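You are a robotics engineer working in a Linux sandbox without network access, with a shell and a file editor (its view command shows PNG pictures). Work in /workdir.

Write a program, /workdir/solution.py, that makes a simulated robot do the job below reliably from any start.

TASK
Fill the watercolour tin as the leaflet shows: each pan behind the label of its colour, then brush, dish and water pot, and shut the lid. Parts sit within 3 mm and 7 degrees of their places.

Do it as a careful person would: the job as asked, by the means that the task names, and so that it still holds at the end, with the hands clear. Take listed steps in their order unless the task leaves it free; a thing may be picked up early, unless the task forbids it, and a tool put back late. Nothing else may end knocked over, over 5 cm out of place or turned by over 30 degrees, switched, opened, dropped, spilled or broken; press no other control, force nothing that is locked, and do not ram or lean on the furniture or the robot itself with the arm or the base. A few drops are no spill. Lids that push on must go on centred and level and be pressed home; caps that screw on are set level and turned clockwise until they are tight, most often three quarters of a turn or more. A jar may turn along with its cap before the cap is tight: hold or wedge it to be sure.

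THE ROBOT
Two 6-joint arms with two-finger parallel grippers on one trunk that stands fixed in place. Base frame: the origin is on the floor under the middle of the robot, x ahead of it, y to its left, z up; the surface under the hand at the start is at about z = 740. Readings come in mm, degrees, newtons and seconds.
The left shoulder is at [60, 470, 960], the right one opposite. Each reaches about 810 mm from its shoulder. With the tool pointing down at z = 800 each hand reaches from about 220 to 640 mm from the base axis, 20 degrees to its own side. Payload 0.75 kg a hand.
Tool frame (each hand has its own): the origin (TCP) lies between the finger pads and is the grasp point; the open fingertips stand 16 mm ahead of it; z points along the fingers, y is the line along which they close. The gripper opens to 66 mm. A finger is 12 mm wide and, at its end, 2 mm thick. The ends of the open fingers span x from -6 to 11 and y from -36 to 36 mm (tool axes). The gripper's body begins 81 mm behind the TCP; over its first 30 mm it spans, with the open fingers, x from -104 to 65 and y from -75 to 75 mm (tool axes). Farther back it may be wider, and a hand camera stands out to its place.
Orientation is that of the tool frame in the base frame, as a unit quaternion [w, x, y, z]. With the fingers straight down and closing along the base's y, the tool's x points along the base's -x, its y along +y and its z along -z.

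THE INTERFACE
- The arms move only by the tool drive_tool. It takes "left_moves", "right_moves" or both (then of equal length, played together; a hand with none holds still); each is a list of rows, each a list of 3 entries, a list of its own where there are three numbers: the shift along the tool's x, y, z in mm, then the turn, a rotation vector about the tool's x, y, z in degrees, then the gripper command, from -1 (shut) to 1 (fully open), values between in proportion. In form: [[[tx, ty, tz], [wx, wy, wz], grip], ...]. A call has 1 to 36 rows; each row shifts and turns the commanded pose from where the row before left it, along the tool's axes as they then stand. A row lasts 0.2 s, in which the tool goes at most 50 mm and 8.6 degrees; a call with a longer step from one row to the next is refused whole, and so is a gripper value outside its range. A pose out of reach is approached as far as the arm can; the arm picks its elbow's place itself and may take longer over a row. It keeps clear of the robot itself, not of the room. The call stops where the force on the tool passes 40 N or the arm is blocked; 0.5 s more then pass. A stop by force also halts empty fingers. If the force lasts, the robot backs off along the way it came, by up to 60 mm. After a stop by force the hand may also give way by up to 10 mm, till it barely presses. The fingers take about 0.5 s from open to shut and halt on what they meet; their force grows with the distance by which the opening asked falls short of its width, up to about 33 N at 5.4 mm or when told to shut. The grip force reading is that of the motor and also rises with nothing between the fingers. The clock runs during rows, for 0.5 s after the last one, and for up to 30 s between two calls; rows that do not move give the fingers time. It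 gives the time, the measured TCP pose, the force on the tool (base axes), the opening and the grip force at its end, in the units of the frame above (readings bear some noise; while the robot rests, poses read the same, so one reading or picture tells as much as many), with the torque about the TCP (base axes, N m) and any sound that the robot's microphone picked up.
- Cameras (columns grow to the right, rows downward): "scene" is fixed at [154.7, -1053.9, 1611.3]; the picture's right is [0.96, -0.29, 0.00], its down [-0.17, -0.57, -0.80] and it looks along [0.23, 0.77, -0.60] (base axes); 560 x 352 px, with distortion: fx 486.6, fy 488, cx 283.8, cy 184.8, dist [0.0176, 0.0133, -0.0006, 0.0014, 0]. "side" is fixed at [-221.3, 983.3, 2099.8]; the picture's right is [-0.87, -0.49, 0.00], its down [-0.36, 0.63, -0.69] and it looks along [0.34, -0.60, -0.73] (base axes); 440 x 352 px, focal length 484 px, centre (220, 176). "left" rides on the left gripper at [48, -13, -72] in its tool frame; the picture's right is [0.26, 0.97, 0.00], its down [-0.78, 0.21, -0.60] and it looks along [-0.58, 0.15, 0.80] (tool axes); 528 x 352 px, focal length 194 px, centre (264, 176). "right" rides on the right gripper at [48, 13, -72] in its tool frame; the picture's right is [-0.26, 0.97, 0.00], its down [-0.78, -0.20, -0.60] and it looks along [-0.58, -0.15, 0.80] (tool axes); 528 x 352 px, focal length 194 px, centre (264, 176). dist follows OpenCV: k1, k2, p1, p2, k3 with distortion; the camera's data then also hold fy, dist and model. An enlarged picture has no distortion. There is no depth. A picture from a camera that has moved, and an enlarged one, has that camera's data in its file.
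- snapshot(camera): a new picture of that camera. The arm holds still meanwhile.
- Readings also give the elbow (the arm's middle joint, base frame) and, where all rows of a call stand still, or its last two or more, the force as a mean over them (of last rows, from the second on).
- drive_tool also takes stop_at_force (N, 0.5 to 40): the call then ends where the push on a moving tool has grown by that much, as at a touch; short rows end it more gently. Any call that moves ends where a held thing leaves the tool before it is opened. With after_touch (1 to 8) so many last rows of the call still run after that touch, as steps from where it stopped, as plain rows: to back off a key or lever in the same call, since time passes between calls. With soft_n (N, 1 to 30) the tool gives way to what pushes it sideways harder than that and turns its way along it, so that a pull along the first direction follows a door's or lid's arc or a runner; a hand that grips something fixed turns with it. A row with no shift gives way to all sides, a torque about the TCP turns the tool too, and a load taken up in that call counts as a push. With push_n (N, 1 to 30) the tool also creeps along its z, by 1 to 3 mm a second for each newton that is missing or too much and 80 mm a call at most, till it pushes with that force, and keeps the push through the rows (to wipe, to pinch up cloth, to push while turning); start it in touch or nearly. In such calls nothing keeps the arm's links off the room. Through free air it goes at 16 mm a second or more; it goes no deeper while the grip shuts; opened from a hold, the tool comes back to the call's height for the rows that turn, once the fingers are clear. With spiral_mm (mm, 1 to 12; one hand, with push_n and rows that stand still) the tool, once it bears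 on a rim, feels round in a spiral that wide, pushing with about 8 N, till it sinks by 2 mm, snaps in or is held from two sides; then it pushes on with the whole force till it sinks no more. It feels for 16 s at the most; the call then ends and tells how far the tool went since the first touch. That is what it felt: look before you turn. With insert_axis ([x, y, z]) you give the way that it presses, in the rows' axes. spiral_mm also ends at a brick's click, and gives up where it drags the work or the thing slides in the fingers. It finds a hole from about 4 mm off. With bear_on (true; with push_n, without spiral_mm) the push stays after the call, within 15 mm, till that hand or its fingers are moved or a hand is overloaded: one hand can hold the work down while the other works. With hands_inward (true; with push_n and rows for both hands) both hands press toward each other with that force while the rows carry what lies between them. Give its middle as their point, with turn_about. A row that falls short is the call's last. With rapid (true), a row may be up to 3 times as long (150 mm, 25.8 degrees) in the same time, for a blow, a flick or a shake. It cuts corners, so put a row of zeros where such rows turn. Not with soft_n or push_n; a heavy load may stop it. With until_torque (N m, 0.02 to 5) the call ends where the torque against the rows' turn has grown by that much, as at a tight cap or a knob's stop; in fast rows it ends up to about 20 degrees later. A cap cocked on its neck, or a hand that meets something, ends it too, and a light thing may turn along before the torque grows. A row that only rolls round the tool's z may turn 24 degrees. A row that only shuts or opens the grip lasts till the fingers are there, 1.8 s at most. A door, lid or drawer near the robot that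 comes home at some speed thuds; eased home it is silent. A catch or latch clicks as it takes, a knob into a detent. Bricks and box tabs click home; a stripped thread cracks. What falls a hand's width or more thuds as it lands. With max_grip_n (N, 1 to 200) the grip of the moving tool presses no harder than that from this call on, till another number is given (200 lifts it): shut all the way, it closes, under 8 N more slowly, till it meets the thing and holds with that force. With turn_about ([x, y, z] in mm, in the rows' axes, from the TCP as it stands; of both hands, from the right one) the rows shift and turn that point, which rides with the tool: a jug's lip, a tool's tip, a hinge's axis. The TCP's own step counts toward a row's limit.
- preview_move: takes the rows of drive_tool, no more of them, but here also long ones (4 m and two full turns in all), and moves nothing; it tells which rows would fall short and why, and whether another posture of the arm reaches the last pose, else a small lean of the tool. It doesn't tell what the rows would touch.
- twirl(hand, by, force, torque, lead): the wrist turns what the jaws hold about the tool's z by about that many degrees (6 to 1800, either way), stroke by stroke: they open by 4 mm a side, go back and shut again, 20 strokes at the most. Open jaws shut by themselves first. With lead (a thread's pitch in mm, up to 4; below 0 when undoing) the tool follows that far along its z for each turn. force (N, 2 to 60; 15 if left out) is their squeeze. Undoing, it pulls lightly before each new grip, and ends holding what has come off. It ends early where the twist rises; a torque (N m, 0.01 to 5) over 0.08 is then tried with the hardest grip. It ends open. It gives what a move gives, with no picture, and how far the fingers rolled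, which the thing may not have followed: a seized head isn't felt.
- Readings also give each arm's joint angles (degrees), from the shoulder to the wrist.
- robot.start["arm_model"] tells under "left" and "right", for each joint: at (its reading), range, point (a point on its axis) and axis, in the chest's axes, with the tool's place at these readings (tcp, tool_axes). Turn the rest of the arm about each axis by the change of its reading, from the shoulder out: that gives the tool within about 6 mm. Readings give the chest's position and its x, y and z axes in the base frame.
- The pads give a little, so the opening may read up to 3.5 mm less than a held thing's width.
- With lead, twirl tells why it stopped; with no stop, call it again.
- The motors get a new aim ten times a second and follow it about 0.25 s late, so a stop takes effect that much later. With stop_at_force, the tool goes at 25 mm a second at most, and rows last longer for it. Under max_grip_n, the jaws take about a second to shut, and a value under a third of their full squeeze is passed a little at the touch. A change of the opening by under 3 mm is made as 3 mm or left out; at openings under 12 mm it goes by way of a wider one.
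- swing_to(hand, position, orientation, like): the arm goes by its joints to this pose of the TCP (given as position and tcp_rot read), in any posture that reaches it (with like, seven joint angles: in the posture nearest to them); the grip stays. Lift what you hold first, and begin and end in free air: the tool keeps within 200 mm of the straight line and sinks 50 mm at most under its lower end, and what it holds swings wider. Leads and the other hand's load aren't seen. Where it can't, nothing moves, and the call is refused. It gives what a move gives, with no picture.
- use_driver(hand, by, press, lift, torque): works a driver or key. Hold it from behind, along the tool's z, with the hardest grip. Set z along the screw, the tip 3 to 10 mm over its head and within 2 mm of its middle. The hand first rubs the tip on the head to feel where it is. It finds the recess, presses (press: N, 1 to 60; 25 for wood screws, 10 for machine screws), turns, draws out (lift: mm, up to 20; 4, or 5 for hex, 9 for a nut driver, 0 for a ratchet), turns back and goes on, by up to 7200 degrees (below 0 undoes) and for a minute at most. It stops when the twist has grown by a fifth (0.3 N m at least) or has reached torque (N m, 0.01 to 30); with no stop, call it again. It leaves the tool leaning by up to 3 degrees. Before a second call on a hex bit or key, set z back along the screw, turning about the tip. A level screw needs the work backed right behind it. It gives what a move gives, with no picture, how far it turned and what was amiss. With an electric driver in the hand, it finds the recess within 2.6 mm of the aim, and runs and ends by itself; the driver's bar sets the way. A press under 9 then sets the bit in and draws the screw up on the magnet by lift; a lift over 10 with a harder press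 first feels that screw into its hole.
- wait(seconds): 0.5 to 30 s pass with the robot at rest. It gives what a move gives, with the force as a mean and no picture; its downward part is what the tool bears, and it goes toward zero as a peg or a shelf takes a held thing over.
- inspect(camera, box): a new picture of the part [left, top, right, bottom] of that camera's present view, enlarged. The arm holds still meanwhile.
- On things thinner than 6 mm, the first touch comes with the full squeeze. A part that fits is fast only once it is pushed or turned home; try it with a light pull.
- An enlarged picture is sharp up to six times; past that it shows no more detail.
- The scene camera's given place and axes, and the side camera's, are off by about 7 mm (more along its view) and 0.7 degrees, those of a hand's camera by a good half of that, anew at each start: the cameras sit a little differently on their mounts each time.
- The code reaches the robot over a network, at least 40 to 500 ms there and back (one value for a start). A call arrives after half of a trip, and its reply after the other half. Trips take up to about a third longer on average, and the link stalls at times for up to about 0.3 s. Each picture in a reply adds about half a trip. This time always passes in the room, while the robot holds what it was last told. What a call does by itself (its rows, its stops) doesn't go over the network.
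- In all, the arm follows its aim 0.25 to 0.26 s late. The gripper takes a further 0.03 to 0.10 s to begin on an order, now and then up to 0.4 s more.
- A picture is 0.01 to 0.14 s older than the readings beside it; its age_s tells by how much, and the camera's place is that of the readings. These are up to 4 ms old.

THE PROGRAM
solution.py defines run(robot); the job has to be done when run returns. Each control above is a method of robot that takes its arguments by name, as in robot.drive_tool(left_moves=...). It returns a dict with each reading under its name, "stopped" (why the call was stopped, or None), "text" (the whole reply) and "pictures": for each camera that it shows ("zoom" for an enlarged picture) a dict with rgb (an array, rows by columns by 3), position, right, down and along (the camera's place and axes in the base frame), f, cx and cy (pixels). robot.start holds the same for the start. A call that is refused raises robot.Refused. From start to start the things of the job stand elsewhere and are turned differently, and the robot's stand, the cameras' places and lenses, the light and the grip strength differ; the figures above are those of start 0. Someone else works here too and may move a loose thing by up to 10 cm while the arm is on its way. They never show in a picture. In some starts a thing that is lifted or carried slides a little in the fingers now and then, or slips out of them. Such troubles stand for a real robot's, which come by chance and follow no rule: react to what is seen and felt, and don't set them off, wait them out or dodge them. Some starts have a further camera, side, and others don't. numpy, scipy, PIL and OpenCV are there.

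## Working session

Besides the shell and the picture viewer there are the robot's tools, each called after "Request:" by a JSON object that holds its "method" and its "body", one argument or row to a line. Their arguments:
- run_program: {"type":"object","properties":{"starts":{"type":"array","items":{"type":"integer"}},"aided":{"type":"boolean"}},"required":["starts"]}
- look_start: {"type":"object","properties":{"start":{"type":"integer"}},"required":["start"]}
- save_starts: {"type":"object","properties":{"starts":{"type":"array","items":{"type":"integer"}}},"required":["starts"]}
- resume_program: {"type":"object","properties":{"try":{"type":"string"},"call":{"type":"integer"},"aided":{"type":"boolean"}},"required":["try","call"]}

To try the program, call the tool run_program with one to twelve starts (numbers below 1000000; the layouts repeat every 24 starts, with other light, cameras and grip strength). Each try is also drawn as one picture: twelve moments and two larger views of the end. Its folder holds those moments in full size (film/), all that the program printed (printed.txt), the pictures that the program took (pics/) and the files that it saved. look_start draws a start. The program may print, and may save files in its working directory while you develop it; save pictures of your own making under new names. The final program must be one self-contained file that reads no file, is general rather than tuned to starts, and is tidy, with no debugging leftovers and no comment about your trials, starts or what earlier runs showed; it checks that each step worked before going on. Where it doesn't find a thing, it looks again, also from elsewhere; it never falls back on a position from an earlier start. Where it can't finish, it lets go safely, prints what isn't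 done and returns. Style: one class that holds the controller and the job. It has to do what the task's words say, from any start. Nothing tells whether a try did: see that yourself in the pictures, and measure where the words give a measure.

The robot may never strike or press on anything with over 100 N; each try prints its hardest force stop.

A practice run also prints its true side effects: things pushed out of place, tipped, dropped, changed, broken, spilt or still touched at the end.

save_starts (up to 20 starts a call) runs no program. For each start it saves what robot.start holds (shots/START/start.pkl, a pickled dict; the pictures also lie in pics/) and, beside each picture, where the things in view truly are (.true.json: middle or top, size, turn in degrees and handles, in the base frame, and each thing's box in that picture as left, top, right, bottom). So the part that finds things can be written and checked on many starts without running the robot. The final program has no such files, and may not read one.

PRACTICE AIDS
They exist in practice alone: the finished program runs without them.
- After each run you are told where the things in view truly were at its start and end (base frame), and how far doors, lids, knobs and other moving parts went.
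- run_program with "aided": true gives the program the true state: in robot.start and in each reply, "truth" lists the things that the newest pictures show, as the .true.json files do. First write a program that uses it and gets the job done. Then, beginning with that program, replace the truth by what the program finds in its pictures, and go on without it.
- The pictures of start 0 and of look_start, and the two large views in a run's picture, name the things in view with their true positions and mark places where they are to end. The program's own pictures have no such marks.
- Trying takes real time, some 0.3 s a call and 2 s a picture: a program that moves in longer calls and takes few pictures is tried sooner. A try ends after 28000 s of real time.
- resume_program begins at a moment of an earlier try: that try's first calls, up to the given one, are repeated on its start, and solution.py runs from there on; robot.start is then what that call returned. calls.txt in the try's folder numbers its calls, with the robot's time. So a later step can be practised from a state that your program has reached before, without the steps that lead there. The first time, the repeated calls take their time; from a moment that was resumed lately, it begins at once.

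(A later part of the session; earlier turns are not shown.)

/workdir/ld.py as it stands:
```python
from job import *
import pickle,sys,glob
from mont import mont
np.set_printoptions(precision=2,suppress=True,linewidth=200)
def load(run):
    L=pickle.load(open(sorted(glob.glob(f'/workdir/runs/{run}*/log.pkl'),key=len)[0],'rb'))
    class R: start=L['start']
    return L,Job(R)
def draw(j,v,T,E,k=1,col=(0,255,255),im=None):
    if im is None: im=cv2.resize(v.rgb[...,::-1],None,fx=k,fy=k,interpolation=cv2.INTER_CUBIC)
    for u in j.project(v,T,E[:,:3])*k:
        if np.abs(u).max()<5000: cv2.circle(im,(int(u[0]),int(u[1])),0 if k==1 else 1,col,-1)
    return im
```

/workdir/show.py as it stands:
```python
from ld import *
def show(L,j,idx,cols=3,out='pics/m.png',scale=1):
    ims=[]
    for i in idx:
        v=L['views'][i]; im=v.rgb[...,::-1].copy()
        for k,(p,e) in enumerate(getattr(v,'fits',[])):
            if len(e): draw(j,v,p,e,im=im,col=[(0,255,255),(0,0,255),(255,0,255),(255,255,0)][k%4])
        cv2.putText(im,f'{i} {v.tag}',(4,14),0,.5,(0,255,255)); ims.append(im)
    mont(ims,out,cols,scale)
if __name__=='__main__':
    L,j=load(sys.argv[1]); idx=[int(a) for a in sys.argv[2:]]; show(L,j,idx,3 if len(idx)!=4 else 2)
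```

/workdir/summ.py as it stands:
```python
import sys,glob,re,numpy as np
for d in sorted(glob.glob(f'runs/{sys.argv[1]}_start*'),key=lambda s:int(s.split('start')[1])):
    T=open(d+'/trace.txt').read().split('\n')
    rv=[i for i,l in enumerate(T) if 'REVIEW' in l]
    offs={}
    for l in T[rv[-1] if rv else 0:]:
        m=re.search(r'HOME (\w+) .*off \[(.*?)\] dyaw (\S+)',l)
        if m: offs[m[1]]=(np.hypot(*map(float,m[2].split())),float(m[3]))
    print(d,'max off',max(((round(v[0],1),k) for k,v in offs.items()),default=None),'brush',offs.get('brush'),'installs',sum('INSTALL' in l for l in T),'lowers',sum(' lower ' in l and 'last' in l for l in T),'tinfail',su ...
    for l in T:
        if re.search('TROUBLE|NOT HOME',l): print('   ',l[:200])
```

Request:
{"method": "run_program", "body": {
  "starts": [107,108,109,110,111,112,113,114,115,120,121,122],
  "aided": true
}}

```text
start 107: the program ran to its end; ended at 956 s after 537 calls; force stops 0; side effects: none; picture: runs/044_start107/film.png
truly, at the start (base frame, mm): watercolour tin middle [412.0, -51.0, 747.0], turned -83.0 degrees; teal refill pan middle [355.0, 267.0, 756.0], turned 52.0 degrees; red refill pan middle [363.0, 198.0, 756.0], turned -95.0 degrees; white refill pan middle [433.0, 276.0, 756.0], turned -95.0 degrees; yellow refill pan middle [425.0, 192.0, 756.0], turned -95.0 degrees; brown refill pan middle [494.0, 270.0, 756.0], turned -95.0 degrees; pink refill pan middle [476.0, 174.0, 756.0], turned 84.0 degrees; blue refill pan middle [556.0, 264.0, 756.0], turned -95.0 degrees; orange refill pan middle [566.0, 168.0, 756.0], turned -63.0 degrees; green refill pan middle [334.0, -280.0, 756.0], turned -85.0 degrees; purple refill pan middle [342.0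, -363.0, 756.0], turned -85.0 degrees; travel brush middle [523.0, -299.0, 760.0], turned 6.0 degrees; small blue dish middle [422.0, -272.0, 756.0], turned -85.0 degrees; little water pot middle [442.0, -366.0, 758.0], turned -108.0 degrees; pan board middle [459.0, 231.0, 744.0], turned -95.0 degrees; watercolour tin lid middle [557.0, -33.0, 802.0], turned to 135.0 degrees (shut 0.0, open 135.0)
truly, at the end (base frame, mm): watercolour tin middle [415.0, -51.0, 747.0], turned -83.0 degrees; teal refill pan middle [407.0, -1.0, 751.0], turned -83.0 degrees; red refill pan middle [369.0, -56.0, 751.0], turned -83.0 degrees; white refill pan middle [426.0, -151.0, 751.0], turned -83.0 degrees; yellow refill pan middle [357.0, 44.0, 751.0], turned -83.0 degrees; brown refill pan middle [419.0, -102.0, 751.0], turned -83.0 degrees; pink refill pan middle [375.0, -106.0, 751.0], turned 97.0 degrees; blue refill pan middle [401.0, 49.0, 751.0], turned -84.0 degrees; orange refill pan middle [363.0, -6.0, 751.0], turned -83.0 degrees; green refill pan middle [413.0, -50.0, 751.0], turned -83.0 degrees; purple refill pan middle [381.0, -157.0, 751.0], turned -83.0 degrees; travel brush middle [460.0, 13.0, 753.0], turned 7.0 degrees; small blue dish middle [472.0, -86.0, 751.0], turned 97.0 degrees; little water pot middle [478.0, -142.0, 753.0], turned -131.0 degrees; folded yellow t-shirt middle [431.0, 511.0, 792.0], turned -90.0 degrees; folded yellow t-shirt middle [437.0, 505.0, 771.0], turned -89.0 degrees
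truly, parts that move: watercolour tin lid turns from 0 (shut) to 135 (open) degrees: 135 at the start, -0 to 135 on the way, -0 at the end
orange: it is not where it was
Done.
real 689s cpu 75s

start 108: the program ran to its end; ended at 916 s after 596 calls; force stops 0; side effects: none; picture: runs/044_start108/film.png
truly, at the start (base frame, mm): watercolour tin middle [460.0, 55.0, 747.0], turned -114.0 degrees; teal refill pan middle [395.0, 365.0, 756.0], turned -93.0 degrees; red refill pan middle [395.0, 289.0, 756.0], turned 33.0 degrees; white refill pan middle [457.0, 361.0, 756.0], turned -93.0 degrees; yellow refill pan middle [452.0, 277.0, 756.0], turned -93.0 degrees; brown refill pan middle [519.0, 358.0, 756.0], turned -93.0 degrees; pink refill pan middle [514.0, 274.0, 756.0], turned -93.0 degrees; blue refill pan middle [574.0, 337.0, 756.0], turned 122.0 degrees; orange refill pan middle [576.0, 270.0, 756.0], turned -93.0 degrees; green refill pan middle [454.0, -145.0, 756.0], turned -46.0 degrees; purple refill pan middle [424.0, -248.0, 756.0], turned -101.0 degrees; travel brush middle [616.0, -238.0, 760.0], turned -10.0 degrees; small blue dish middle [527.0, -182.0, 756.0], turned -101.0 degrees; little water pot middle [522.0, -250.0, 758.0], turned 64.0 degrees; watercolour tin lid middle [594.0, -4.0, 802.0], turned to 135.0 degrees (shut 0.0, open 135.0); brush board middle [524.0, -224.0, 749.0], turned -101.0 degrees
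truly, at the end (base frame, mm): watercolour tin middle [488.0, 11.0, 747.0], turned -122.0 degrees; teal refill pan middle [513.0, 54.0, 751.0], turned -122.0 degrees; red refill pan middle [448.0, 36.0, 751.0], turned -122.0 degrees; white refill pan middle [432.0, -74.0, 751.0], turned -122.0 degrees; yellow refill pan middle [502.0, 122.0, 751.0], turned 58.0 degrees; brown refill pan middle [459.0, -32.0, 751.0], turned -122.0 degrees; pink refill pan middle [421.0, -7.0, 751.0], turned -122.0 degrees; blue refill pan middle [540.0, 97.0, 751.0], turned -122.0 degrees; orange refill pan middle [476.0, 79.0, 751.0], turned -122.0 degrees; green refill pan middle [486.0, 11.0, 751.0], turned -122.0 degrees; purple refill pan middle [394.0, -50.0, 751.0], turned -122.0 degrees; travel brush middle [564.0, 35.0, 753.0], turned -32.0 degrees; small blue dish middle [509.0, -52.0, 751.0], turned -122.0 degrees; little water pot middle [479.0, -100.0, 753.0], turned 2.0 degrees; folded yellow t-shirt middle [481.0, 611.0, 792.0], turned -90.0 degrees; folded yellow t-shirt middle [487.0, 605.0, 771.0], turned -89.0 degrees
truly, parts that move: watercolour tin lid turns from 0 (shut) to 135 (open) degrees: 135 at the start, -0 to 135 on the way, -0 at the end
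orange: it is not where it was
Done.
real 707s cpu 78s

start 109: the program ran to its end; ended at 1119 s after 636 calls; force stops 0; side effects: none; picture: runs/044_start109/film.png
truly, at the start (base frame, mm): watercolour tin middle [465.0, -99.0, 747.0], turned -113.0 degrees; teal refill pan middle [338.0, 205.0, 756.0], turned -91.0 degrees; red refill pan middle [336.0, 121.0, 756.0], turned -91.0 degrees; white refill pan middle [401.0, 220.0, 756.0], turned -153.0 degrees; yellow refill pan middle [388.0, 124.0, 756.0], turned -12.0 degrees; brown refill pan middle [462.0, 202.0, 756.0], turned -91.0 degrees; pink refill pan middle [460.0, 118.0, 756.0], turned -91.0 degrees; blue refill pan middle [524.0, 200.0, 756.0], turned -91.0 degrees; orange refill pan middle [522.0, 116.0, 756.0], turned -91.0 degrees; green refill pan middle [337.0, -319.0, 756.0], turned -94.0 degrees; purple refill pan middle [312.0, -408.0, 756.0], turned 161.0 degrees; travel brush middle [520.0, -368.0, 760.0], turned -3.0 degrees; small blue dish middle [408.0, -342.0, 756.0], turned 79.0 degrees; little water pot middle [419.0, -409.0, 758.0], turned -94.0 degrees; brush board middle [427.0, -367.0, 749.0], turned -94.0 degrees; pan board middle [430.0, 160.0, 744.0], turned -91.0 degrees
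truly, at the end (base frame, mm): watercolour tin middle [468.0, -95.0, 747.0], turned -113.0 degrees; teal refill pan middle [487.0, -48.0, 751.0], turned -113.0 degrees; red refill pan middle [425.0, -77.0, 751.0], turned 67.0 degrees; white refill pan middle [427.0, -188.0, 751.0], turned 67.0 degrees; yellow refill pan middle [465.0, 16.0, 751.0], turned -113.0 degrees; brown refill pan middle [447.0, -141.0, 751.0], turned 67.0 degrees; pink refill pan middle [406.0, -124.0, 751.0], turned -113.0 degrees; blue refill pan middle [507.0, -1.0, 751.0], turned -113.0 degrees; orange refill pan middle [446.0, -30.0, 751.0], turned -113.0 degrees; green refill pan middle [466.0, -94.0, 751.0], turned -113.0 degrees; purple refill pan middle [386.0, -170.0, 751.0], turned -113.0 degrees; travel brush middle [538.0, -62.0, 753.0], turned -23.0 degrees; small blue dish middle [500.0, -154.0, 751.0], turned -113.0 degrees; little water pot middle [477.0, -206.0, 753.0], turned -117.0 degrees; folded yellow t-shirt middle [431.0, 461.0, 792.0], turned -90.0 degrees; folded yellow t-shirt middle [437.0, 455.0, 771.0], turned -89.0 degrees
truly, parts that move: watercolour tin lid turns from 0 (shut) to 135 (open) degrees: 135 at the start, -0 to 135 on the way, -0 at the end
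Done.
real 769s cpu 75s

start 110: the program ran to its end; ended at 912 s after 597 calls; force stops 0; side effects: none; picture: runs/044_start110/film.png
truly, at the start (base frame, mm): watercolour tin middle [480.0, -6.0, 747.0], turned -79.0 degrees; teal refill pan middle [360.0, 302.0, 756.0], turned -88.0 degrees; red refill pan middle [363.0, 218.0, 756.0], turned -88.0 degrees; white refill pan middle [422.0, 304.0, 756.0], turned -88.0 degrees; yellow refill pan middle [425.0, 220.0, 756.0], turned -88.0 degrees; brown refill pan middle [484.0, 306.0, 756.0], turned -88.0 degrees; pink refill pan middle [487.0, 222.0, 756.0], turned -88.0 degrees; blue refill pan middle [554.0, 321.0, 756.0], turned -34.0 degrees; orange refill pan middle [548.0, 224.0, 756.0], turned -88.0 degrees; green refill pan middle [367.0, -211.0, 756.0], turned -110.0 degrees; purple refill pan middle [355.0, -307.0, 756.0], turned -87.0 degrees; travel brush middle [539.0, -251.0, 760.0], turned 4.0 degrees; small blue dish middle [439.0, -219.0, 756.0], turned -87.0 degrees; little water pot middle [443.0, -303.0, 758.0], turned -87.0 degrees; pan board middle [454.0, 263.0, 744.0], turned -88.0 degrees; brush board middle [446.0, -261.0, 749.0], turned -87.0 degrees
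truly, at the end (base frame, mm): watercolour tin middle [509.0, 39.0, 747.0], turned -71.0 degrees; teal refill pan middle [491.0, 86.0, 751.0], turned -71.0 degrees; red refill pan middle [464.0, 23.0, 751.0], turned -71.0 degrees; white refill pan middle [540.0, -58.0, 751.0], turned -71.0 degrees; yellow refill pan middle [431.0, 119.0, 751.0], turned -71.0 degrees; brown refill pan middle [523.0, -10.0, 751.0], turned -71.0 degrees; pink refill pan middle [481.0, -25.0, 751.0], turned -71.0 degrees; blue refill pan middle [474.0, 134.0, 751.0], turned -71.0 degrees; orange refill pan middle [448.0, 71.0, 751.0], turned 109.0 degrees; green refill pan middle [507.0, 38.0, 751.0], turned -71.0 degrees; purple refill pan middle [497.0, -73.0, 751.0], turned -71.0 degrees; travel brush middle [538.0, 113.0, 753.0], turned 19.0 degrees; small blue dish middle [571.0, 15.0, 751.0], turned -71.0 degrees; little water pot middle [590.0, -38.0, 753.0], turned -99.0 degrees; folded yellow t-shirt middle [431.0, 561.0, 792.0], turned -90.0 degrees; folded yellow t-shirt middle [437.0, 555.0, 771.0], turned -89.0 degrees
truly, parts that move: watercolour tin lid turns from 0 (shut) to 135 (open) degrees: 135 at the start, -0 to 135 on the way, -0 at the end
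blue: it is not where it was
Done.
real 723s cpu 75s

start 111: the program ran to its end; ended at 776 s after 515 calls; force stops 0; side effects: none; picture: runs/044_start111/film.png
truly, at the start (base frame, mm): watercolour tin middle [403.0, 54.0, 747.0], turned -110.0 degrees; teal refill pan middle [310.0, 360.0, 756.0], turned 21.0 degrees; red refill pan middle [324.0, 276.0, 756.0], turned -93.0 degrees; white refill pan middle [390.0, 357.0, 756.0], turned -93.0 degrees; yellow refill pan middle [386.0, 274.0, 756.0], turned -93.0 degrees; brown refill pan middle [452.0, 355.0, 756.0], turned -93.0 degrees; pink refill pan middle [448.0, 271.0, 756.0], turned -93.0 degrees; blue refill pan middle [510.0, 338.0, 756.0], turned 171.0 degrees; orange refill pan middle [510.0, 268.0, 756.0], turned -93.0 degrees; green refill pan middle [313.0, -185.0, 756.0], turned -89.0 degrees; purple refill pan middle [324.0, -281.0, 756.0], turned 179.0 degrees; travel brush middle [499.0, -220.0, 760.0], turned 2.0 degrees; small blue dish middle [398.0, -204.0, 756.0], turned 145.0 degrees; little water pot middle [415.0, -280.0, 758.0], turned -91.0 degrees; pan board middle [419.0, 314.0, 744.0], turned -93.0 degrees; watercolour tin lid middle [540.0, 5.0, 802.0], turned to 135.0 degrees (shut 0.0, open 135.0)
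truly, at the end (base frame, mm): watercolour tin middle [404.0, 53.0, 747.0], turned -110.0 degrees; teal refill pan middle [420.0, 101.0, 751.0], turned -110.0 degrees; red refill pan middle [359.0, 69.0, 751.0], turned -110.0 degrees; white refill pan middle [368.0, -42.0, 751.0], turned -110.0 degrees; yellow refill pan middle [394.0, 166.0, 751.0], turned -110.0 degrees; brown refill pan middle [385.0, 7.0, 751.0], turned -110.0 degrees; pink refill pan middle [343.0, 21.0, 751.0], turned -110.0 degrees; blue refill pan middle [437.0, 149.0, 751.0], turned -110.0 degrees; orange refill pan middle [377.0, 116.0, 751.0], turned -110.0 degrees; green refill pan middle [403.0, 54.0, 751.0], turned -110.0 degrees; purple refill pan middle [325.0, -27.0, 751.0], turned -110.0 degrees; travel brush middle [473.0, 93.0, 753.0], turned 160.0 degrees; small blue dish middle [438.0, -3.0, 751.0], turned -110.0 degrees; little water pot middle [419.0, -58.0, 753.0], turned -141.0 degrees; teal letter peg middle [407.0, -567.0, 762.0], turned -90.0 degrees; folded yellow t-shirt middle [381.0, 611.0, 792.0], turned -90.0 degrees
truly, parts that move: watercolour tin lid turns from 0 (shut) to 135 (open) degrees: 135 at the start, 0 to 135 on the way, -0 at the end
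Done.
real 607s cpu 64s

start 112: the program ran to its end; ended at 1060 s after 616 calls; force stops 0; side effects: none; picture: runs/044_start112/film.png
truly, at the start (base frame, mm): watercolour tin middle [489.0, 6.0, 747.0], turned -74.0 degrees; teal refill pan middle [314.0, 312.0, 756.0], turned -81.0 degrees; red refill pan middle [313.0, 240.0, 756.0], turned -45.0 degrees; white refill pan middle [375.0, 322.0, 756.0], turned -81.0 degrees; yellow refill pan middle [388.0, 239.0, 756.0], turned -81.0 degrees; brown refill pan middle [436.0, 332.0, 756.0], turned -81.0 degrees; pink refill pan middle [449.0, 249.0, 756.0], turned -81.0 degrees; blue refill pan middle [511.0, 357.0, 756.0], turned 136.0 degrees; orange refill pan middle [524.0, 249.0, 756.0], turned 81.0 degrees; green refill pan middle [373.0, -219.0, 756.0], turned -91.0 degrees; purple refill pan middle [369.0, -290.0, 756.0], turned 121.0 degrees; travel brush middle [558.0, -260.0, 760.0], turned 0.0 degrees; small blue dish middle [461.0, -221.0, 756.0], turned -91.0 degrees; little water pot middle [459.0, -305.0, 758.0], turned -91.0 degrees; pan board middle [412.0, 285.0, 744.0], turned -81.0 degrees; brush board middle [465.0, -263.0, 749.0], turned -91.0 degrees
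truly, at the end (base frame, mm): watercolour tin middle [516.0, 56.0, 747.0], turned -65.0 degrees; teal refill pan middle [494.0, 100.0, 751.0], turned -65.0 degrees; red refill pan middle [475.0, 35.0, 751.0], turned -65.0 degrees; white refill pan middle [558.0, -38.0, 751.0], turned -65.0 degrees; yellow refill pan middle [431.0, 127.0, 751.0], turned -65.0 degrees; brown refill pan middle [536.0, 8.0, 751.0], turned -65.0 degrees; pink refill pan middle [495.0, -11.0, 751.0], turned -65.0 degrees; blue refill pan middle [473.0, 147.0, 751.0], turned 115.0 degrees; orange refill pan middle [453.0, 82.0, 751.0], turned 115.0 degrees; green refill pan middle [515.0, 55.0, 751.0], turned -65.0 degrees; purple refill pan middle [517.0, -57.0, 751.0], turned 115.0 degrees; travel brush middle [538.0, 132.0, 753.0], turned 25.0 degrees; small blue dish middle [581.0, 39.0, 751.0], turned -65.0 degrees; little water pot middle [605.0, -13.0, 753.0], turned -67.0 degrees; folded yellow t-shirt middle [431.0, 561.0, 792.0], turned -90.0 degrees; folded yellow t-shirt middle [437.0, 555.0, 771.0], turned -89.0 degrees
truly, parts that move: watercolour tin lid turns from 0 (shut) to 135 (open) degrees: 135 at the start, -0 to 135 on the way, -0 at the end
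Done.
real 751s cpu 75s

start 113: the program ran to its end; ended at 892 s after 524 calls; force stops 0; side effects: none; picture: runs/044_start113/film.png
truly, at the start (base frame, mm): watercolour tin middle [460.0, -65.0, 747.0], turned -83.0 degrees; teal refill pan middle [368.0, 291.0, 756.0], turned -100.0 degrees; red refill pan middle [382.0, 192.0, 756.0], turned -88.0 degrees; white refill pan middle [441.0, 279.0, 756.0], turned -88.0 degrees; yellow refill pan middle [444.0, 195.0, 756.0], turned -88.0 degrees; brown refill pan middle [493.0, 291.0, 756.0], turned -47.0 degrees; pink refill pan middle [506.0, 197.0, 756.0], turned -88.0 degrees; blue refill pan middle [565.0, 284.0, 756.0], turned -88.0 degrees; orange refill pan middle [568.0, 200.0, 756.0], turned -88.0 degrees; green refill pan middle [365.0, -279.0, 756.0], turned -93.0 degrees; purple refill pan middle [361.0, -363.0, 756.0], turned -93.0 degrees; travel brush middle [549.0, -325.0, 760.0], turned -2.0 degrees; small blue dish middle [453.0, -283.0, 756.0], turned -93.0 degrees; little water pot middle [449.0, -367.0, 758.0], turned -93.0 degrees; pan board middle [474.0, 238.0, 744.0], turned -88.0 degrees; brush board middle [456.0, -326.0, 749.0], turned -93.0 degrees
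truly, at the end (base frame, mm): watercolour tin middle [464.0, -68.0, 747.0], turned -82.0 degrees; teal refill pan middle [455.0, -18.0, 751.0], turned -82.0 degrees; red refill pan middle [419.0, -75.0, 751.0], turned -82.0 degrees; white refill pan middle [476.0, -169.0, 751.0], turned -82.0 degrees; yellow refill pan middle [404.0, 26.0, 751.0], turned -82.0 degrees; brown refill pan middle [470.0, -118.0, 751.0], turned -82.0 degrees; pink refill pan middle [425.0, -125.0, 751.0], turned -82.0 degrees; blue refill pan middle [450.0, 32.0, 751.0], turned 98.0 degrees; orange refill pan middle [412.0, -24.0, 751.0], turned -82.0 degrees; green refill pan middle [463.0, -68.0, 751.0], turned 98.0 degrees; purple refill pan middle [432.0, -175.0, 751.0], turned -82.0 degrees; travel brush middle [507.0, -3.0, 753.0], turned 8.0 degrees; small blue dish middle [522.0, -102.0, 751.0], turned -82.0 degrees; little water pot middle [529.0, -159.0, 753.0], turned -86.0 degrees; folded yellow t-shirt middle [431.0, 511.0, 792.0], turned -90.0 degrees; folded yellow t-shirt middle [437.0, 505.0, 771.0], turned -89.0 degrees
truly, parts that move: watercolour tin lid turns from 0 (shut) to 135 (open) degrees: 135 at the start, -0 to 135 on the way, -0 at the end
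Done.
real 681s cpu 66s

start 114: the program ran to its end; ended at 832 s after 567 calls; force stops 0; side effects: none; picture: runs/044_start114/film.png
truly, at the start (base frame, mm): watercolour tin middle [448.0, 57.0, 747.0], turned -91.0 degrees; teal refill pan middle [338.0, 350.0, 756.0], turned -82.0 degrees; red refill pan middle [349.0, 267.0, 756.0], turned -82.0 degrees; white refill pan middle [399.0, 358.0, 756.0], turned -82.0 degrees; yellow refill pan middle [410.0, 275.0, 756.0], turned -82.0 degrees; brown refill pan middle [461.0, 367.0, 756.0], turned -82.0 degrees; pink refill pan middle [472.0, 283.0, 756.0], turned -82.0 degrees; blue refill pan middle [515.0, 357.0, 756.0], turned -7.0 degrees; orange refill pan middle [533.0, 291.0, 756.0], turned -82.0 degrees; green refill pan middle [314.0, -160.0, 756.0], turned -94.0 degrees; purple refill pan middle [308.0, -244.0, 756.0], turned -94.0 degrees; travel brush middle [497.0, -211.0, 760.0], turned -3.0 degrees; small blue dish middle [420.0, -182.0, 756.0], turned 176.0 degrees; little water pot middle [395.0, -250.0, 758.0], turned -94.0 degrees; pan board middle [435.0, 321.0, 744.0], turned -82.0 degrees; watercolour tin lid middle [594.0, 55.0, 802.0], turned to 135.0 degrees (shut 0.0, open 135.0)
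truly, at the end (base frame, mm): watercolour tin middle [450.0, 57.0, 747.0], turned -91.0 degrees; teal refill pan middle [450.0, 107.0, 751.0], turned -91.0 degrees; red refill pan middle [404.0, 57.0, 751.0], turned -91.0 degrees; white refill pan middle [446.0, -45.0, 751.0], turned -91.0 degrees; yellow refill pan middle [406.0, 159.0, 751.0], turned -91.0 degrees; brown refill pan middle [448.0, 6.0, 751.0], turned -91.0 degrees; pink refill pan middle [403.0, 7.0, 751.0], turned -91.0 degrees; blue refill pan middle [451.0, 158.0, 751.0], turned -91.0 degrees; orange refill pan middle [405.0, 108.0, 751.0], turned -91.0 degrees; green refill pan middle [449.0, 56.0, 751.0], turned -91.0 degrees; purple refill pan middle [402.0, -44.0, 751.0], turned -91.0 degrees; travel brush middle [503.0, 117.0, 753.0], turned 0.0 degrees; small blue dish middle [502.0, 13.0, 751.0], turned -91.0 degrees; little water pot middle [501.0, -43.0, 753.0], turned -96.0 degrees; folded yellow t-shirt middle [381.0, 611.0, 792.0], turned -90.0 degrees; teal letter peg middle [407.0, -567.0, 762.0], turned -90.0 degrees
truly, parts that move: watercolour tin lid turns from 0 (shut) to 135 (open) degrees: 135 at the start, -0 to 135 on the way, -0 at the end
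Done.
real 678s cpu 69s

start 115: the program ran to its end; ended at 1091 s after 574 calls; force stops 0; side effects: none; picture: runs/044_start115/film.png
truly, at the start (base frame, mm): watercolour tin middle [463.0, -5.0, 747.0], turned -85.0 degrees; teal refill pan middle [350.0, 336.0, 756.0], turned -98.0 degrees; red refill pan middle [340.0, 237.0, 756.0], turned -5.0 degrees; white refill pan middle [411.0, 327.0, 756.0], turned -98.0 degrees; yellow refill pan middle [399.0, 244.0, 756.0], turned -98.0 degrees; brown refill pan middle [473.0, 319.0, 756.0], turned -98.0 degrees; pink refill pan middle [461.0, 236.0, 756.0], turned -98.0 degrees; blue refill pan middle [534.0, 310.0, 756.0], turned -98.0 degrees; orange refill pan middle [522.0, 227.0, 756.0], turned -98.0 degrees; green refill pan middle [366.0, -222.0, 756.0], turned -97.0 degrees; purple refill pan middle [355.0, -306.0, 756.0], turned -97.0 degrees; travel brush middle [546.0, -283.0, 760.0], turned -6.0 degrees; small blue dish middle [465.0, -252.0, 756.0], turned -24.0 degrees; little water pot middle [443.0, -317.0, 758.0], turned -97.0 degrees; brush board middle [453.0, -276.0, 749.0], turned -97.0 degrees; pan board middle [436.0, 281.0, 744.0], turned -98.0 degrees
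truly, at the end (base frame, mm): watercolour tin middle [466.0, -7.0, 747.0], turned -85.0 degrees; teal refill pan middle [460.0, 43.0, 751.0], turned -85.0 degrees; red refill pan middle [420.0, -12.0, 751.0], turned -84.0 degrees; white refill pan middle [474.0, -108.0, 751.0], turned -85.0 degrees; yellow refill pan middle [410.0, 90.0, 751.0], turned 95.0 degrees; brown refill pan middle [469.0, -57.0, 751.0], turned -85.0 degrees; pink refill pan middle [425.0, -63.0, 751.0], turned -85.0 degrees; blue refill pan middle [455.0, 93.0, 751.0], turned -85.0 degrees; orange refill pan middle [415.0, 39.0, 751.0], turned -84.0 degrees; green refill pan middle [465.0, -7.0, 751.0], turned -85.0 degrees; purple refill pan middle [429.0, -112.0, 751.0], turned -85.0 degrees; travel brush middle [511.0, 58.0, 753.0], turned 5.0 degrees; small blue dish middle [521.0, -44.0, 751.0], turned -84.0 degrees; little water pot middle [527.0, -100.0, 753.0], turned -123.0 degrees; folded yellow t-shirt middle [431.0, 561.0, 792.0], turned -90.0 degrees; folded yellow t-shirt middle [437.0, 555.0, 771.0], turned -89.0 degrees
truly, parts that move: watercolour tin lid turns from 0 (shut) to 135 (open) degrees: 135 at the start, -0 to 135 on the way, -0 at the end
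yellow: it is not where it was
yellow: the fingers did not get down beside it
yellow: the fingers did not get down beside it
Done.
real 780s cpu 88s

start 120: the program ran to its end; ended at 893 s after 611 calls; force stops 0; side effects: none; picture: runs/044_start120/film.png
truly, at the start (base frame, mm): watercolour tin middle [475.0, 2.0, 747.0], turned -72.0 degrees; teal refill pan middle [318.0, 314.0, 756.0], turned -94.0 degrees; red refill pan middle [312.0, 230.0, 756.0], turned -94.0 degrees; white refill pan middle [380.0, 310.0, 756.0], turned -94.0 degrees; yellow refill pan middle [374.0, 226.0, 756.0], turned -94.0 degrees; brown refill pan middle [441.0, 306.0, 756.0], turned -94.0 degrees; pink refill pan middle [436.0, 222.0, 756.0], turned -94.0 degrees; blue refill pan middle [521.0, 307.0, 756.0], turned -160.0 degrees; orange refill pan middle [498.0, 218.0, 756.0], turned -94.0 degrees; green refill pan middle [334.0, -222.0, 756.0], turned -96.0 degrees; purple refill pan middle [320.0, -294.0, 756.0], turned -7.0 degrees; travel brush middle [515.0, -279.0, 760.0], turned -5.0 degrees; small blue dish middle [421.0, -232.0, 756.0], turned -96.0 degrees; little water pot middle [413.0, -299.0, 758.0], turned 73.0 degrees; pan board middle [408.0, 266.0, 744.0], turned -94.0 degrees; brush board middle [422.0, -274.0, 749.0], turned -96.0 degrees
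truly, at the end (base frame, mm): watercolour tin middle [502.0, 43.0, 747.0], turned -64.0 degrees; teal refill pan middle [479.0, 87.0, 751.0], turned 116.0 degrees; red refill pan middle [460.0, 22.0, 751.0], turned -64.0 degrees; white refill pan middle [545.0, -50.0, 751.0], turned -64.0 degrees; yellow refill pan middle [415.0, 114.0, 751.0], turned -64.0 degrees; brown refill pan middle [523.0, -4.0, 751.0], turned -65.0 degrees; pink refill pan middle [483.0, -23.0, 751.0], turned -64.0 degrees; blue refill pan middle [456.0, 133.0, 751.0], turned 116.0 degrees; orange refill pan middle [438.0, 67.0, 751.0], turned 116.0 degrees; green refill pan middle [501.0, 42.0, 751.0], turned -64.0 degrees; purple refill pan middle [504.0, -69.0, 751.0], turned 116.0 degrees; travel brush middle [522.0, 119.0, 753.0], turned 26.0 degrees; small blue dish middle [568.0, 28.0, 751.0], turned -64.0 degrees; little water pot middle [592.0, -23.0, 753.0], turned 104.0 degrees; folded yellow t-shirt middle [431.0, 561.0, 792.0], turned -90.0 degrees; folded yellow t-shirt middle [437.0, 555.0, 771.0], turned -89.0 degrees
truly, parts that move: watercolour tin lid turns from 0 (shut) to 135 (open) degrees: 135 at the start, -0 to 135 on the way, -0 at the end
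orange: it is not where it was
Done.
real 712s cpu 78s

start 121: the program ran to its end; ended at 818 s after 529 calls; force stops 0; side effects: none; picture: runs/044_start121/film.png
truly, at the start (base frame, mm): watercolour tin middle [413.0, -17.0, 747.0], turned -86.0 degrees; teal refill pan middle [290.0, 318.0, 756.0], turned -88.0 degrees; red refill pan middle [282.0, 216.0, 756.0], turned -62.0 degrees; white refill pan middle [352.0, 320.0, 756.0], turned -88.0 degrees; yellow refill pan middle [355.0, 236.0, 756.0], turned -88.0 degrees; brown refill pan middle [414.0, 322.0, 756.0], turned -88.0 degrees; pink refill pan middle [417.0, 238.0, 756.0], turned -88.0 degrees; blue refill pan middle [476.0, 324.0, 756.0], turned -88.0 degrees; orange refill pan middle [479.0, 240.0, 756.0], turned -88.0 degrees; green refill pan middle [305.0, -217.0, 756.0], turned -92.0 degrees; purple refill pan middle [304.0, -314.0, 756.0], turned 69.0 degrees; travel brush middle [490.0, -260.0, 760.0], turned -1.0 degrees; small blue dish middle [393.0, -220.0, 756.0], turned -92.0 degrees; little water pot middle [397.0, -318.0, 758.0], turned 117.0 degrees; pan board middle [385.0, 279.0, 744.0], turned -88.0 degrees; brush board middle [397.0, -262.0, 749.0], turned -92.0 degrees
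truly, at the end (base frame, mm): watercolour tin middle [415.0, -17.0, 747.0], turned -86.0 degrees; teal refill pan middle [410.0, 34.0, 751.0], turned -86.0 degrees; red refill pan middle [370.0, -21.0, 751.0], turned -86.0 degrees; white refill pan middle [422.0, -118.0, 751.0], turned -86.0 degrees; yellow refill pan middle [362.0, 81.0, 751.0], turned -86.0 degrees; brown refill pan middle [418.0, -67.0, 751.0], turned -86.0 degrees; pink refill pan middle [373.0, -71.0, 751.0], turned -86.0 degrees; blue refill pan middle [406.0, 84.0, 751.0], turned -85.0 degrees; orange refill pan middle [366.0, 30.0, 751.0], turned -86.0 degrees; green refill pan middle [414.0, -17.0, 751.0], turned 95.0 degrees; purple refill pan middle [377.0, -121.0, 751.0], turned 94.0 degrees; travel brush middle [463.0, 48.0, 753.0], turned 5.0 degrees; small blue dish middle [471.0, -54.0, 751.0], turned -86.0 degrees; little water pot middle [475.0, -111.0, 753.0], turned 92.0 degrees; folded yellow t-shirt middle [381.0, 561.0, 792.0], turned -90.0 degrees; folded yellow t-shirt middle [387.0, 555.0, 771.0], turned -89.0 degrees
truly, parts that move: watercolour tin lid turns from 0 (shut) to 135 (open) degrees: 135 at the start, -0 to 135 on the way, -0 at the end
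Done.
real 642s cpu 69s

start 122: the program ran to its end; ended at 812 s after 589 calls; force stops 0; side effects: none; picture: runs/044_start122/film.png
truly, at the start (base frame, mm): watercolour tin middle [435.0, 37.0, 747.0], turned -86.0 degrees; teal refill pan middle [351.0, 364.0, 756.0], turned -89.0 degrees; red refill pan middle [352.0, 280.0, 756.0], turned -89.0 degrees; white refill pan middle [413.0, 365.0, 756.0], turned -89.0 degrees; yellow refill pan middle [414.0, 281.0, 756.0], turned -89.0 degrees; brown refill pan middle [475.0, 366.0, 756.0], turned -89.0 degrees; pink refill pan middle [476.0, 282.0, 756.0], turned -89.0 degrees; blue refill pan middle [537.0, 367.0, 756.0], turned -89.0 degrees; orange refill pan middle [538.0, 283.0, 756.0], turned -89.0 degrees; green refill pan middle [308.0, -180.0, 756.0], turned 43.0 degrees; purple refill pan middle [328.0, -274.0, 756.0], turned -70.0 degrees; travel brush middle [497.0, -202.0, 760.0], turned 11.0 degrees; small blue dish middle [409.0, -167.0, 756.0], turned -86.0 degrees; little water pot middle [409.0, -265.0, 758.0], turned -80.0 degrees; brush board middle [407.0, -223.0, 749.0], turned -80.0 degrees; watercolour tin lid middle [580.0, 46.0, 802.0], turned to 135.0 degrees (shut 0.0, open 135.0)
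truly, at the end (base frame, mm): watercolour tin middle [437.0, 36.0, 747.0], turned -86.0 degrees; teal refill pan middle [433.0, 86.0, 751.0], turned -86.0 degrees; red refill pan middle [391.0, 33.0, 751.0], turned -86.0 degrees; white refill pan middle [443.0, -65.0, 751.0], turned -86.0 degrees; yellow refill pan middle [384.0, 134.0, 751.0], turned -86.0 degrees; brown refill pan middle [439.0, -15.0, 751.0], turned -86.0 degrees; pink refill pan middle [395.0, -18.0, 751.0], turned -86.0 degrees; blue refill pan middle [429.0, 137.0, 751.0], turned -86.0 degrees; orange refill pan middle [388.0, 83.0, 751.0], turned -86.0 degrees; green refill pan middle [436.0, 36.0, 751.0], turned -86.0 degrees; purple refill pan middle [398.0, -68.0, 751.0], turned -86.0 degrees; travel brush middle [485.0, 101.0, 753.0], turned 4.0 degrees; small blue dish middle [493.0, -1.0, 751.0], turned -86.0 degrees; little water pot middle [497.0, -58.0, 753.0], turned -105.0 degrees; folded yellow t-shirt middle [431.0, 611.0, 792.0], turned -90.0 degrees; folded yellow t-shirt middle [437.0, 605.0, 771.0], turned -89.0 degrees
truly, parts that move: watercolour tin lid turns from 0 (shut) to 135 (open) degrees: 135 at the start, -0 to 135 on the way, -0 at the end
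pink: it is not where it was
Done.
real 690s cpu 80s
```

```bash
cd /workdir; python summ.py 044 | sed 's/np.float64//g' | cut -c1-150; grep -m1 -A48 TROUBLE runs/044_start115/trace.txt | cut -c1-230
```

```text
runs/044_start107 max off ((1.8), 'pink') brush ((1.3601470508735445), 0.0) installs 17 lowers 29 tinfail 0
    [213 v65 392s] TROUBLE it is not where it was 39.9
runs/044_start108 max off ((1.8), 'green') brush ((1.236931687685298), 0.0) installs 19 lowers 32 tinfail 0
    [209 v64 330s] TROUBLE it is not where it was 39.8
runs/044_start109 max off ((2.1), 'brush') brush ((2.118962010041709), 0.0) installs 21 lowers 34 tinfail 0
runs/044_start110 max off ((1.5), 'white') brush ((1.2806248474865698), 0.0) installs 20 lowers 32 tinfail 0
    [42 v18 94s] TROUBLE it is not where it was 40.0
runs/044_start111 max off ((1.5), 'teal') brush ((0.31622776601683794), 0.0) installs 15 lowers 28 tinfail 0
    [336 v97 479s]  NOT HOME white [-2.6  0.4 -0.2] [ 0.8 -1.3 -0.4] TRUE [368.0, -42.0, 751.0] tilt 0 off [0.7 0.8] dyaw 0.0 tin [404.0, 54.0] -110.0
    [481 v147 698s]  NOT HOME orange [3.9 0.1 1.3] [ 0.1 -1.2  0.1] TRUE [377.0, 117.0, 751.0] tilt 0 off [ 0.9 -0.1] dyaw 0.0 tin [404.0, 54.0] -110.
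runs/044_start112 max off ((2.2), 'pot') brush ((1.2206555615733703), 1.0) installs 20 lowers 33 tinfail 0
    [570 v175 954s]  NOT HOME teal [ 3.6 -0.4  1.4] [-0.3 -1.5 -0. ] TRUE [476.0, 58.0, 751.0] tilt 0 off [-0.3  0.9] dyaw 0.0 tin [491.0, 9.0] -74.0
runs/044_start113 max off ((1.7), 'brush') brush ((1.7117242768623688), 0.0) installs 16 lowers 29 tinfail 0
runs/044_start114 max off ((1.4), 'dish') brush ((0.806225774829855), 1.0) installs 18 lowers 32 tinfail 0
runs/044_start115 max off ((1.7), 'pink') brush ((1.47648230602334), 0.0) installs 21 lowers 33 tinfail 0
    [182 v57 359s] TROUBLE it is not where it was 39.7
    [194 v60 385s] TROUBLE the fingers did not get down beside it 40.0
    [206 v63 409s] TROUBLE the fingers did not get down beside it 39.7
    [218 v66 434s] TROUBLE the fingers did not get down beside it 39.7
    [230 v69 458s] TROUBLE the fingers did not get down beside it 39.7
runs/044_start120 max off ((1.7), 'teal') brush ((0.9219544457292886), -4.0) installs 20 lowers 32 tinfail 1
    [229 v70 344s] TROUBLE it is not where it was 40.0
runs/044_start121 max off ((2.0), 'dish') brush ((1.5231546211727816), 1.0) installs 16 lowers 29 tinfail 0
runs/044_start122 max off ((1.7), 'blue') brush ((0.6403124237432849), 0.0) installs 18 lowers 33 tinfail 0
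    [300 v86 402s] TROUBLE it is not where it was 39.9
    [553 v164 737s]  NOT HOME red [ 2.5  0.1 -2. ] [-0.2  2.   0. ] TRUE [391.0, 33.0, 751.0] tilt 0 off [0.8 0.6] dyaw 0.0 tin [437.0, 37.0] -86.0
[182 v57 359s] TROUBLE it is not where it was 39.7
[184 v57 364s] INSTALL yellow
[186 v58 366s] scan yellow:432,268,84/3 orange:526,226,81/5 red:342,237,174/4 pink:464,235,81/3 purple:358,-306,84/5 white:413,328,81/4 brush:550,-284,-96/3 dish:469,-252,156/7 pot:447,-318,0/2
[186 v58 366s]  plan 0 32.9 ('left', 0, 0) True 0.2s
[188 v59 374s]   part confirm 128 1.0 0.4 [-0.5 -0.1  1.3] [-0.  -0.  -0.4] z762.3
[189 v59 378s]   ease take z769.8 [0.9 0.1 0.6] [-1.3, 0.7, -0.5] 
[190 v60 378s]   part confirm 128 1.0 0.4 [-0.1 -0.1 -0.1] [ 0.  -0.  -0.1] z762.1
[191 v60 381s]   ease take z754.6 [ 4.  -2.3  8.3] [-1.8, 1.1, 7.3] 
[194 v60 385s]   lower 8.3 last 0 (1.5 -0.6 2.5|8) (1.8 -0.9 5.0|10)
[194 v60 385s] TROUBLE the fingers did not get down beside it 40.0
[196 v60 388s] INSTALL yellow
[198 v61 391s] scan yellow:431,268,84/5 orange:526,226,81/6 red:342,237,174/4 pink:463,236,84/3 purple:358,-306,84/5 white:413,328,81/4 brush:550,-284,-96/3 dish:469,-252,156/7 pot:447,-318,0/2
[198 v61 391s]  plan 0 32.9 ('left', 0, 0) True 0.1s
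[200 v62 398s]   part confirm 128 1.0 0.4 [-0.2 -0.9  1.3] [-0.  -0.  -0.5] z762.3
[201 v62 402s]   ease take z769.8 [-1.6  0.3 -0.6] [-1.4, -0.3, -1.4] 
[202 v63 402s]   part confirm 128 1.0 0.4 [-0.5  0.5  0.1] [0.  0.  0.1] z762.4
[203 v63 405s]   ease take z754.9 [ 4.  -1.9  7.9] [-0.1, -0.7, 9.5] 
[206 v63 409s]   lower 7.7 last 0 (2.7 -1.4 2.4|9) (2.4 -1.3 4.8|10)
[206 v63 409s] TROUBLE the fingers did not get down beside it 39.7
[208 v63 412s] INSTALL yellow
[210 v64 415s] scan yellow:432,267,84/4 orange:526,226,81/6 red:342,236,174/4 pink:465,235,87/3 purple:358,-306,84/5 white:413,328,81/4 brush:550,-284,-96/3 dish:469,-252,156/7 pot:447,-318,0/2
[210 v64 415s]  plan 0 35.2 ('left', 0, 180) True 0.1s
[210 v64 415s]  plan 29 33.3 ('left', 0, 0) True 0.1s
[212 v65 422s]   part confirm 128 1.0 0.4 [-0.   0.3  1.2] [-0.  -0.  -0.4] z762.2
[213 v65 426s]   ease take z769.7 [ 0.3  0.6 -0.2] [-1.3, 1.7, -1.9] 
[214 v66 426s]   part confirm 128 1.0 0.4 [-0.2  0.1 -0.1] [ 0.  -0.  -0.1] z762.1
[215 v66 430s]   ease take z754.6 [ 3.9 -2.   7.9] [-1.0, 0.2, 7.9] 
[218 v66 434s]   lower 7.8 last 0 (2.2 -1.3 2.6|8) (2.1 -0.9 4.9|12)
[218 v66 434s] TROUBLE the fingers did not get down beside it 39.7
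[220 v66 437s] INSTALL yellow
[222 v67 440s] scan yellow:432,268,84/4 orange:526,226,84/6 red:342,237,174/4 pink:466,235,87/3 purple:358,-306,84/5 white:413,328,81/4 brush:550,-284,-96/3 dish:469,-252,156/7 pot:447,-318,0/2
[222 v67 440s]  plan 0 31.3 ('left', 8, 0) True 0.1s
[224 v68 447s]   part confirm 128 1.0 0.4 [ 0.1 -0.2  1.2] [-0.  -0.  -0.5] z762.2
[225 v68 451s]   ease take z770.4 [-0.6 -0.2 -0.3] [-1.4, 0.8, -1.2] 
[226 v69 451s]   part confirm 128 1.0 0.4 [-0.4  0.2  0.1] [-0. -0. -0.] z762.2
[227 v69 454s]   ease take z755.4 [ 3.6 -1.4  6.3] [-2.5, 2.7, 9.2] 
[230 v69 458s]   lower 6.3 last 0 (2.0 -1.0 2.7|8) (2.0 -0.6 5.0|12)
[230 v69 458s] TROUBLE the fingers did not get down beside it 39.7
[232 v69 462s] INSTALL yellow
[234 v70 464s] scan yellow:433,267,84/4 orange:527,225,81/6 red:342,237,174/4 pink:468,233,87/3 purple:358,-306,84/5 white:413,328,81/4 brush:550,-284,-96/3 dish:469,-252,156/7 pot:447,-318,0/2
[234 v70 464s]  plan 0 33.8 ('left', 0, 180) True 0.1s
[236 v71 476s]   part confirm 128 1.0 0.4 [-0.1  1.   1.2] [ 0.   0.  -0.4] z762.2
[237 v71 480s]   ease take z769.7 [-1.   0.1 -1.2] [-2.1, 0.5, 0.7] 
[238 v72 480s]   part confirm 128 1.0 0.4 [ 0.1  0.6 -0.1] [0.  0.  0.1] z762.1
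[239 v72 484s]   ease take z754.6 [ 0.2 -0.2 -0.9] [-1.0, 0.7, -0.6] 
[240 v72 485s]   lower -0.9 last 0 
[243 v73 488s]   part see_hold 64 0.61 0.26 [0. 0. 0.] [-0.  0. -0.] z789.6
[243 v73 488s]   part see_hold 64 0.61 0.26 [0. 0. 0.] [-0. -0. -0.] z789.6
[243 v73 488s]   part see_hold 100 0.9 0.27 [-0.1  0.2  0.3] [-0.1  0.2 -0. ] z789.9
```

```bash
cd /workdir; python show.py 044_start115 58 60 72
```

```text
(no output)
```

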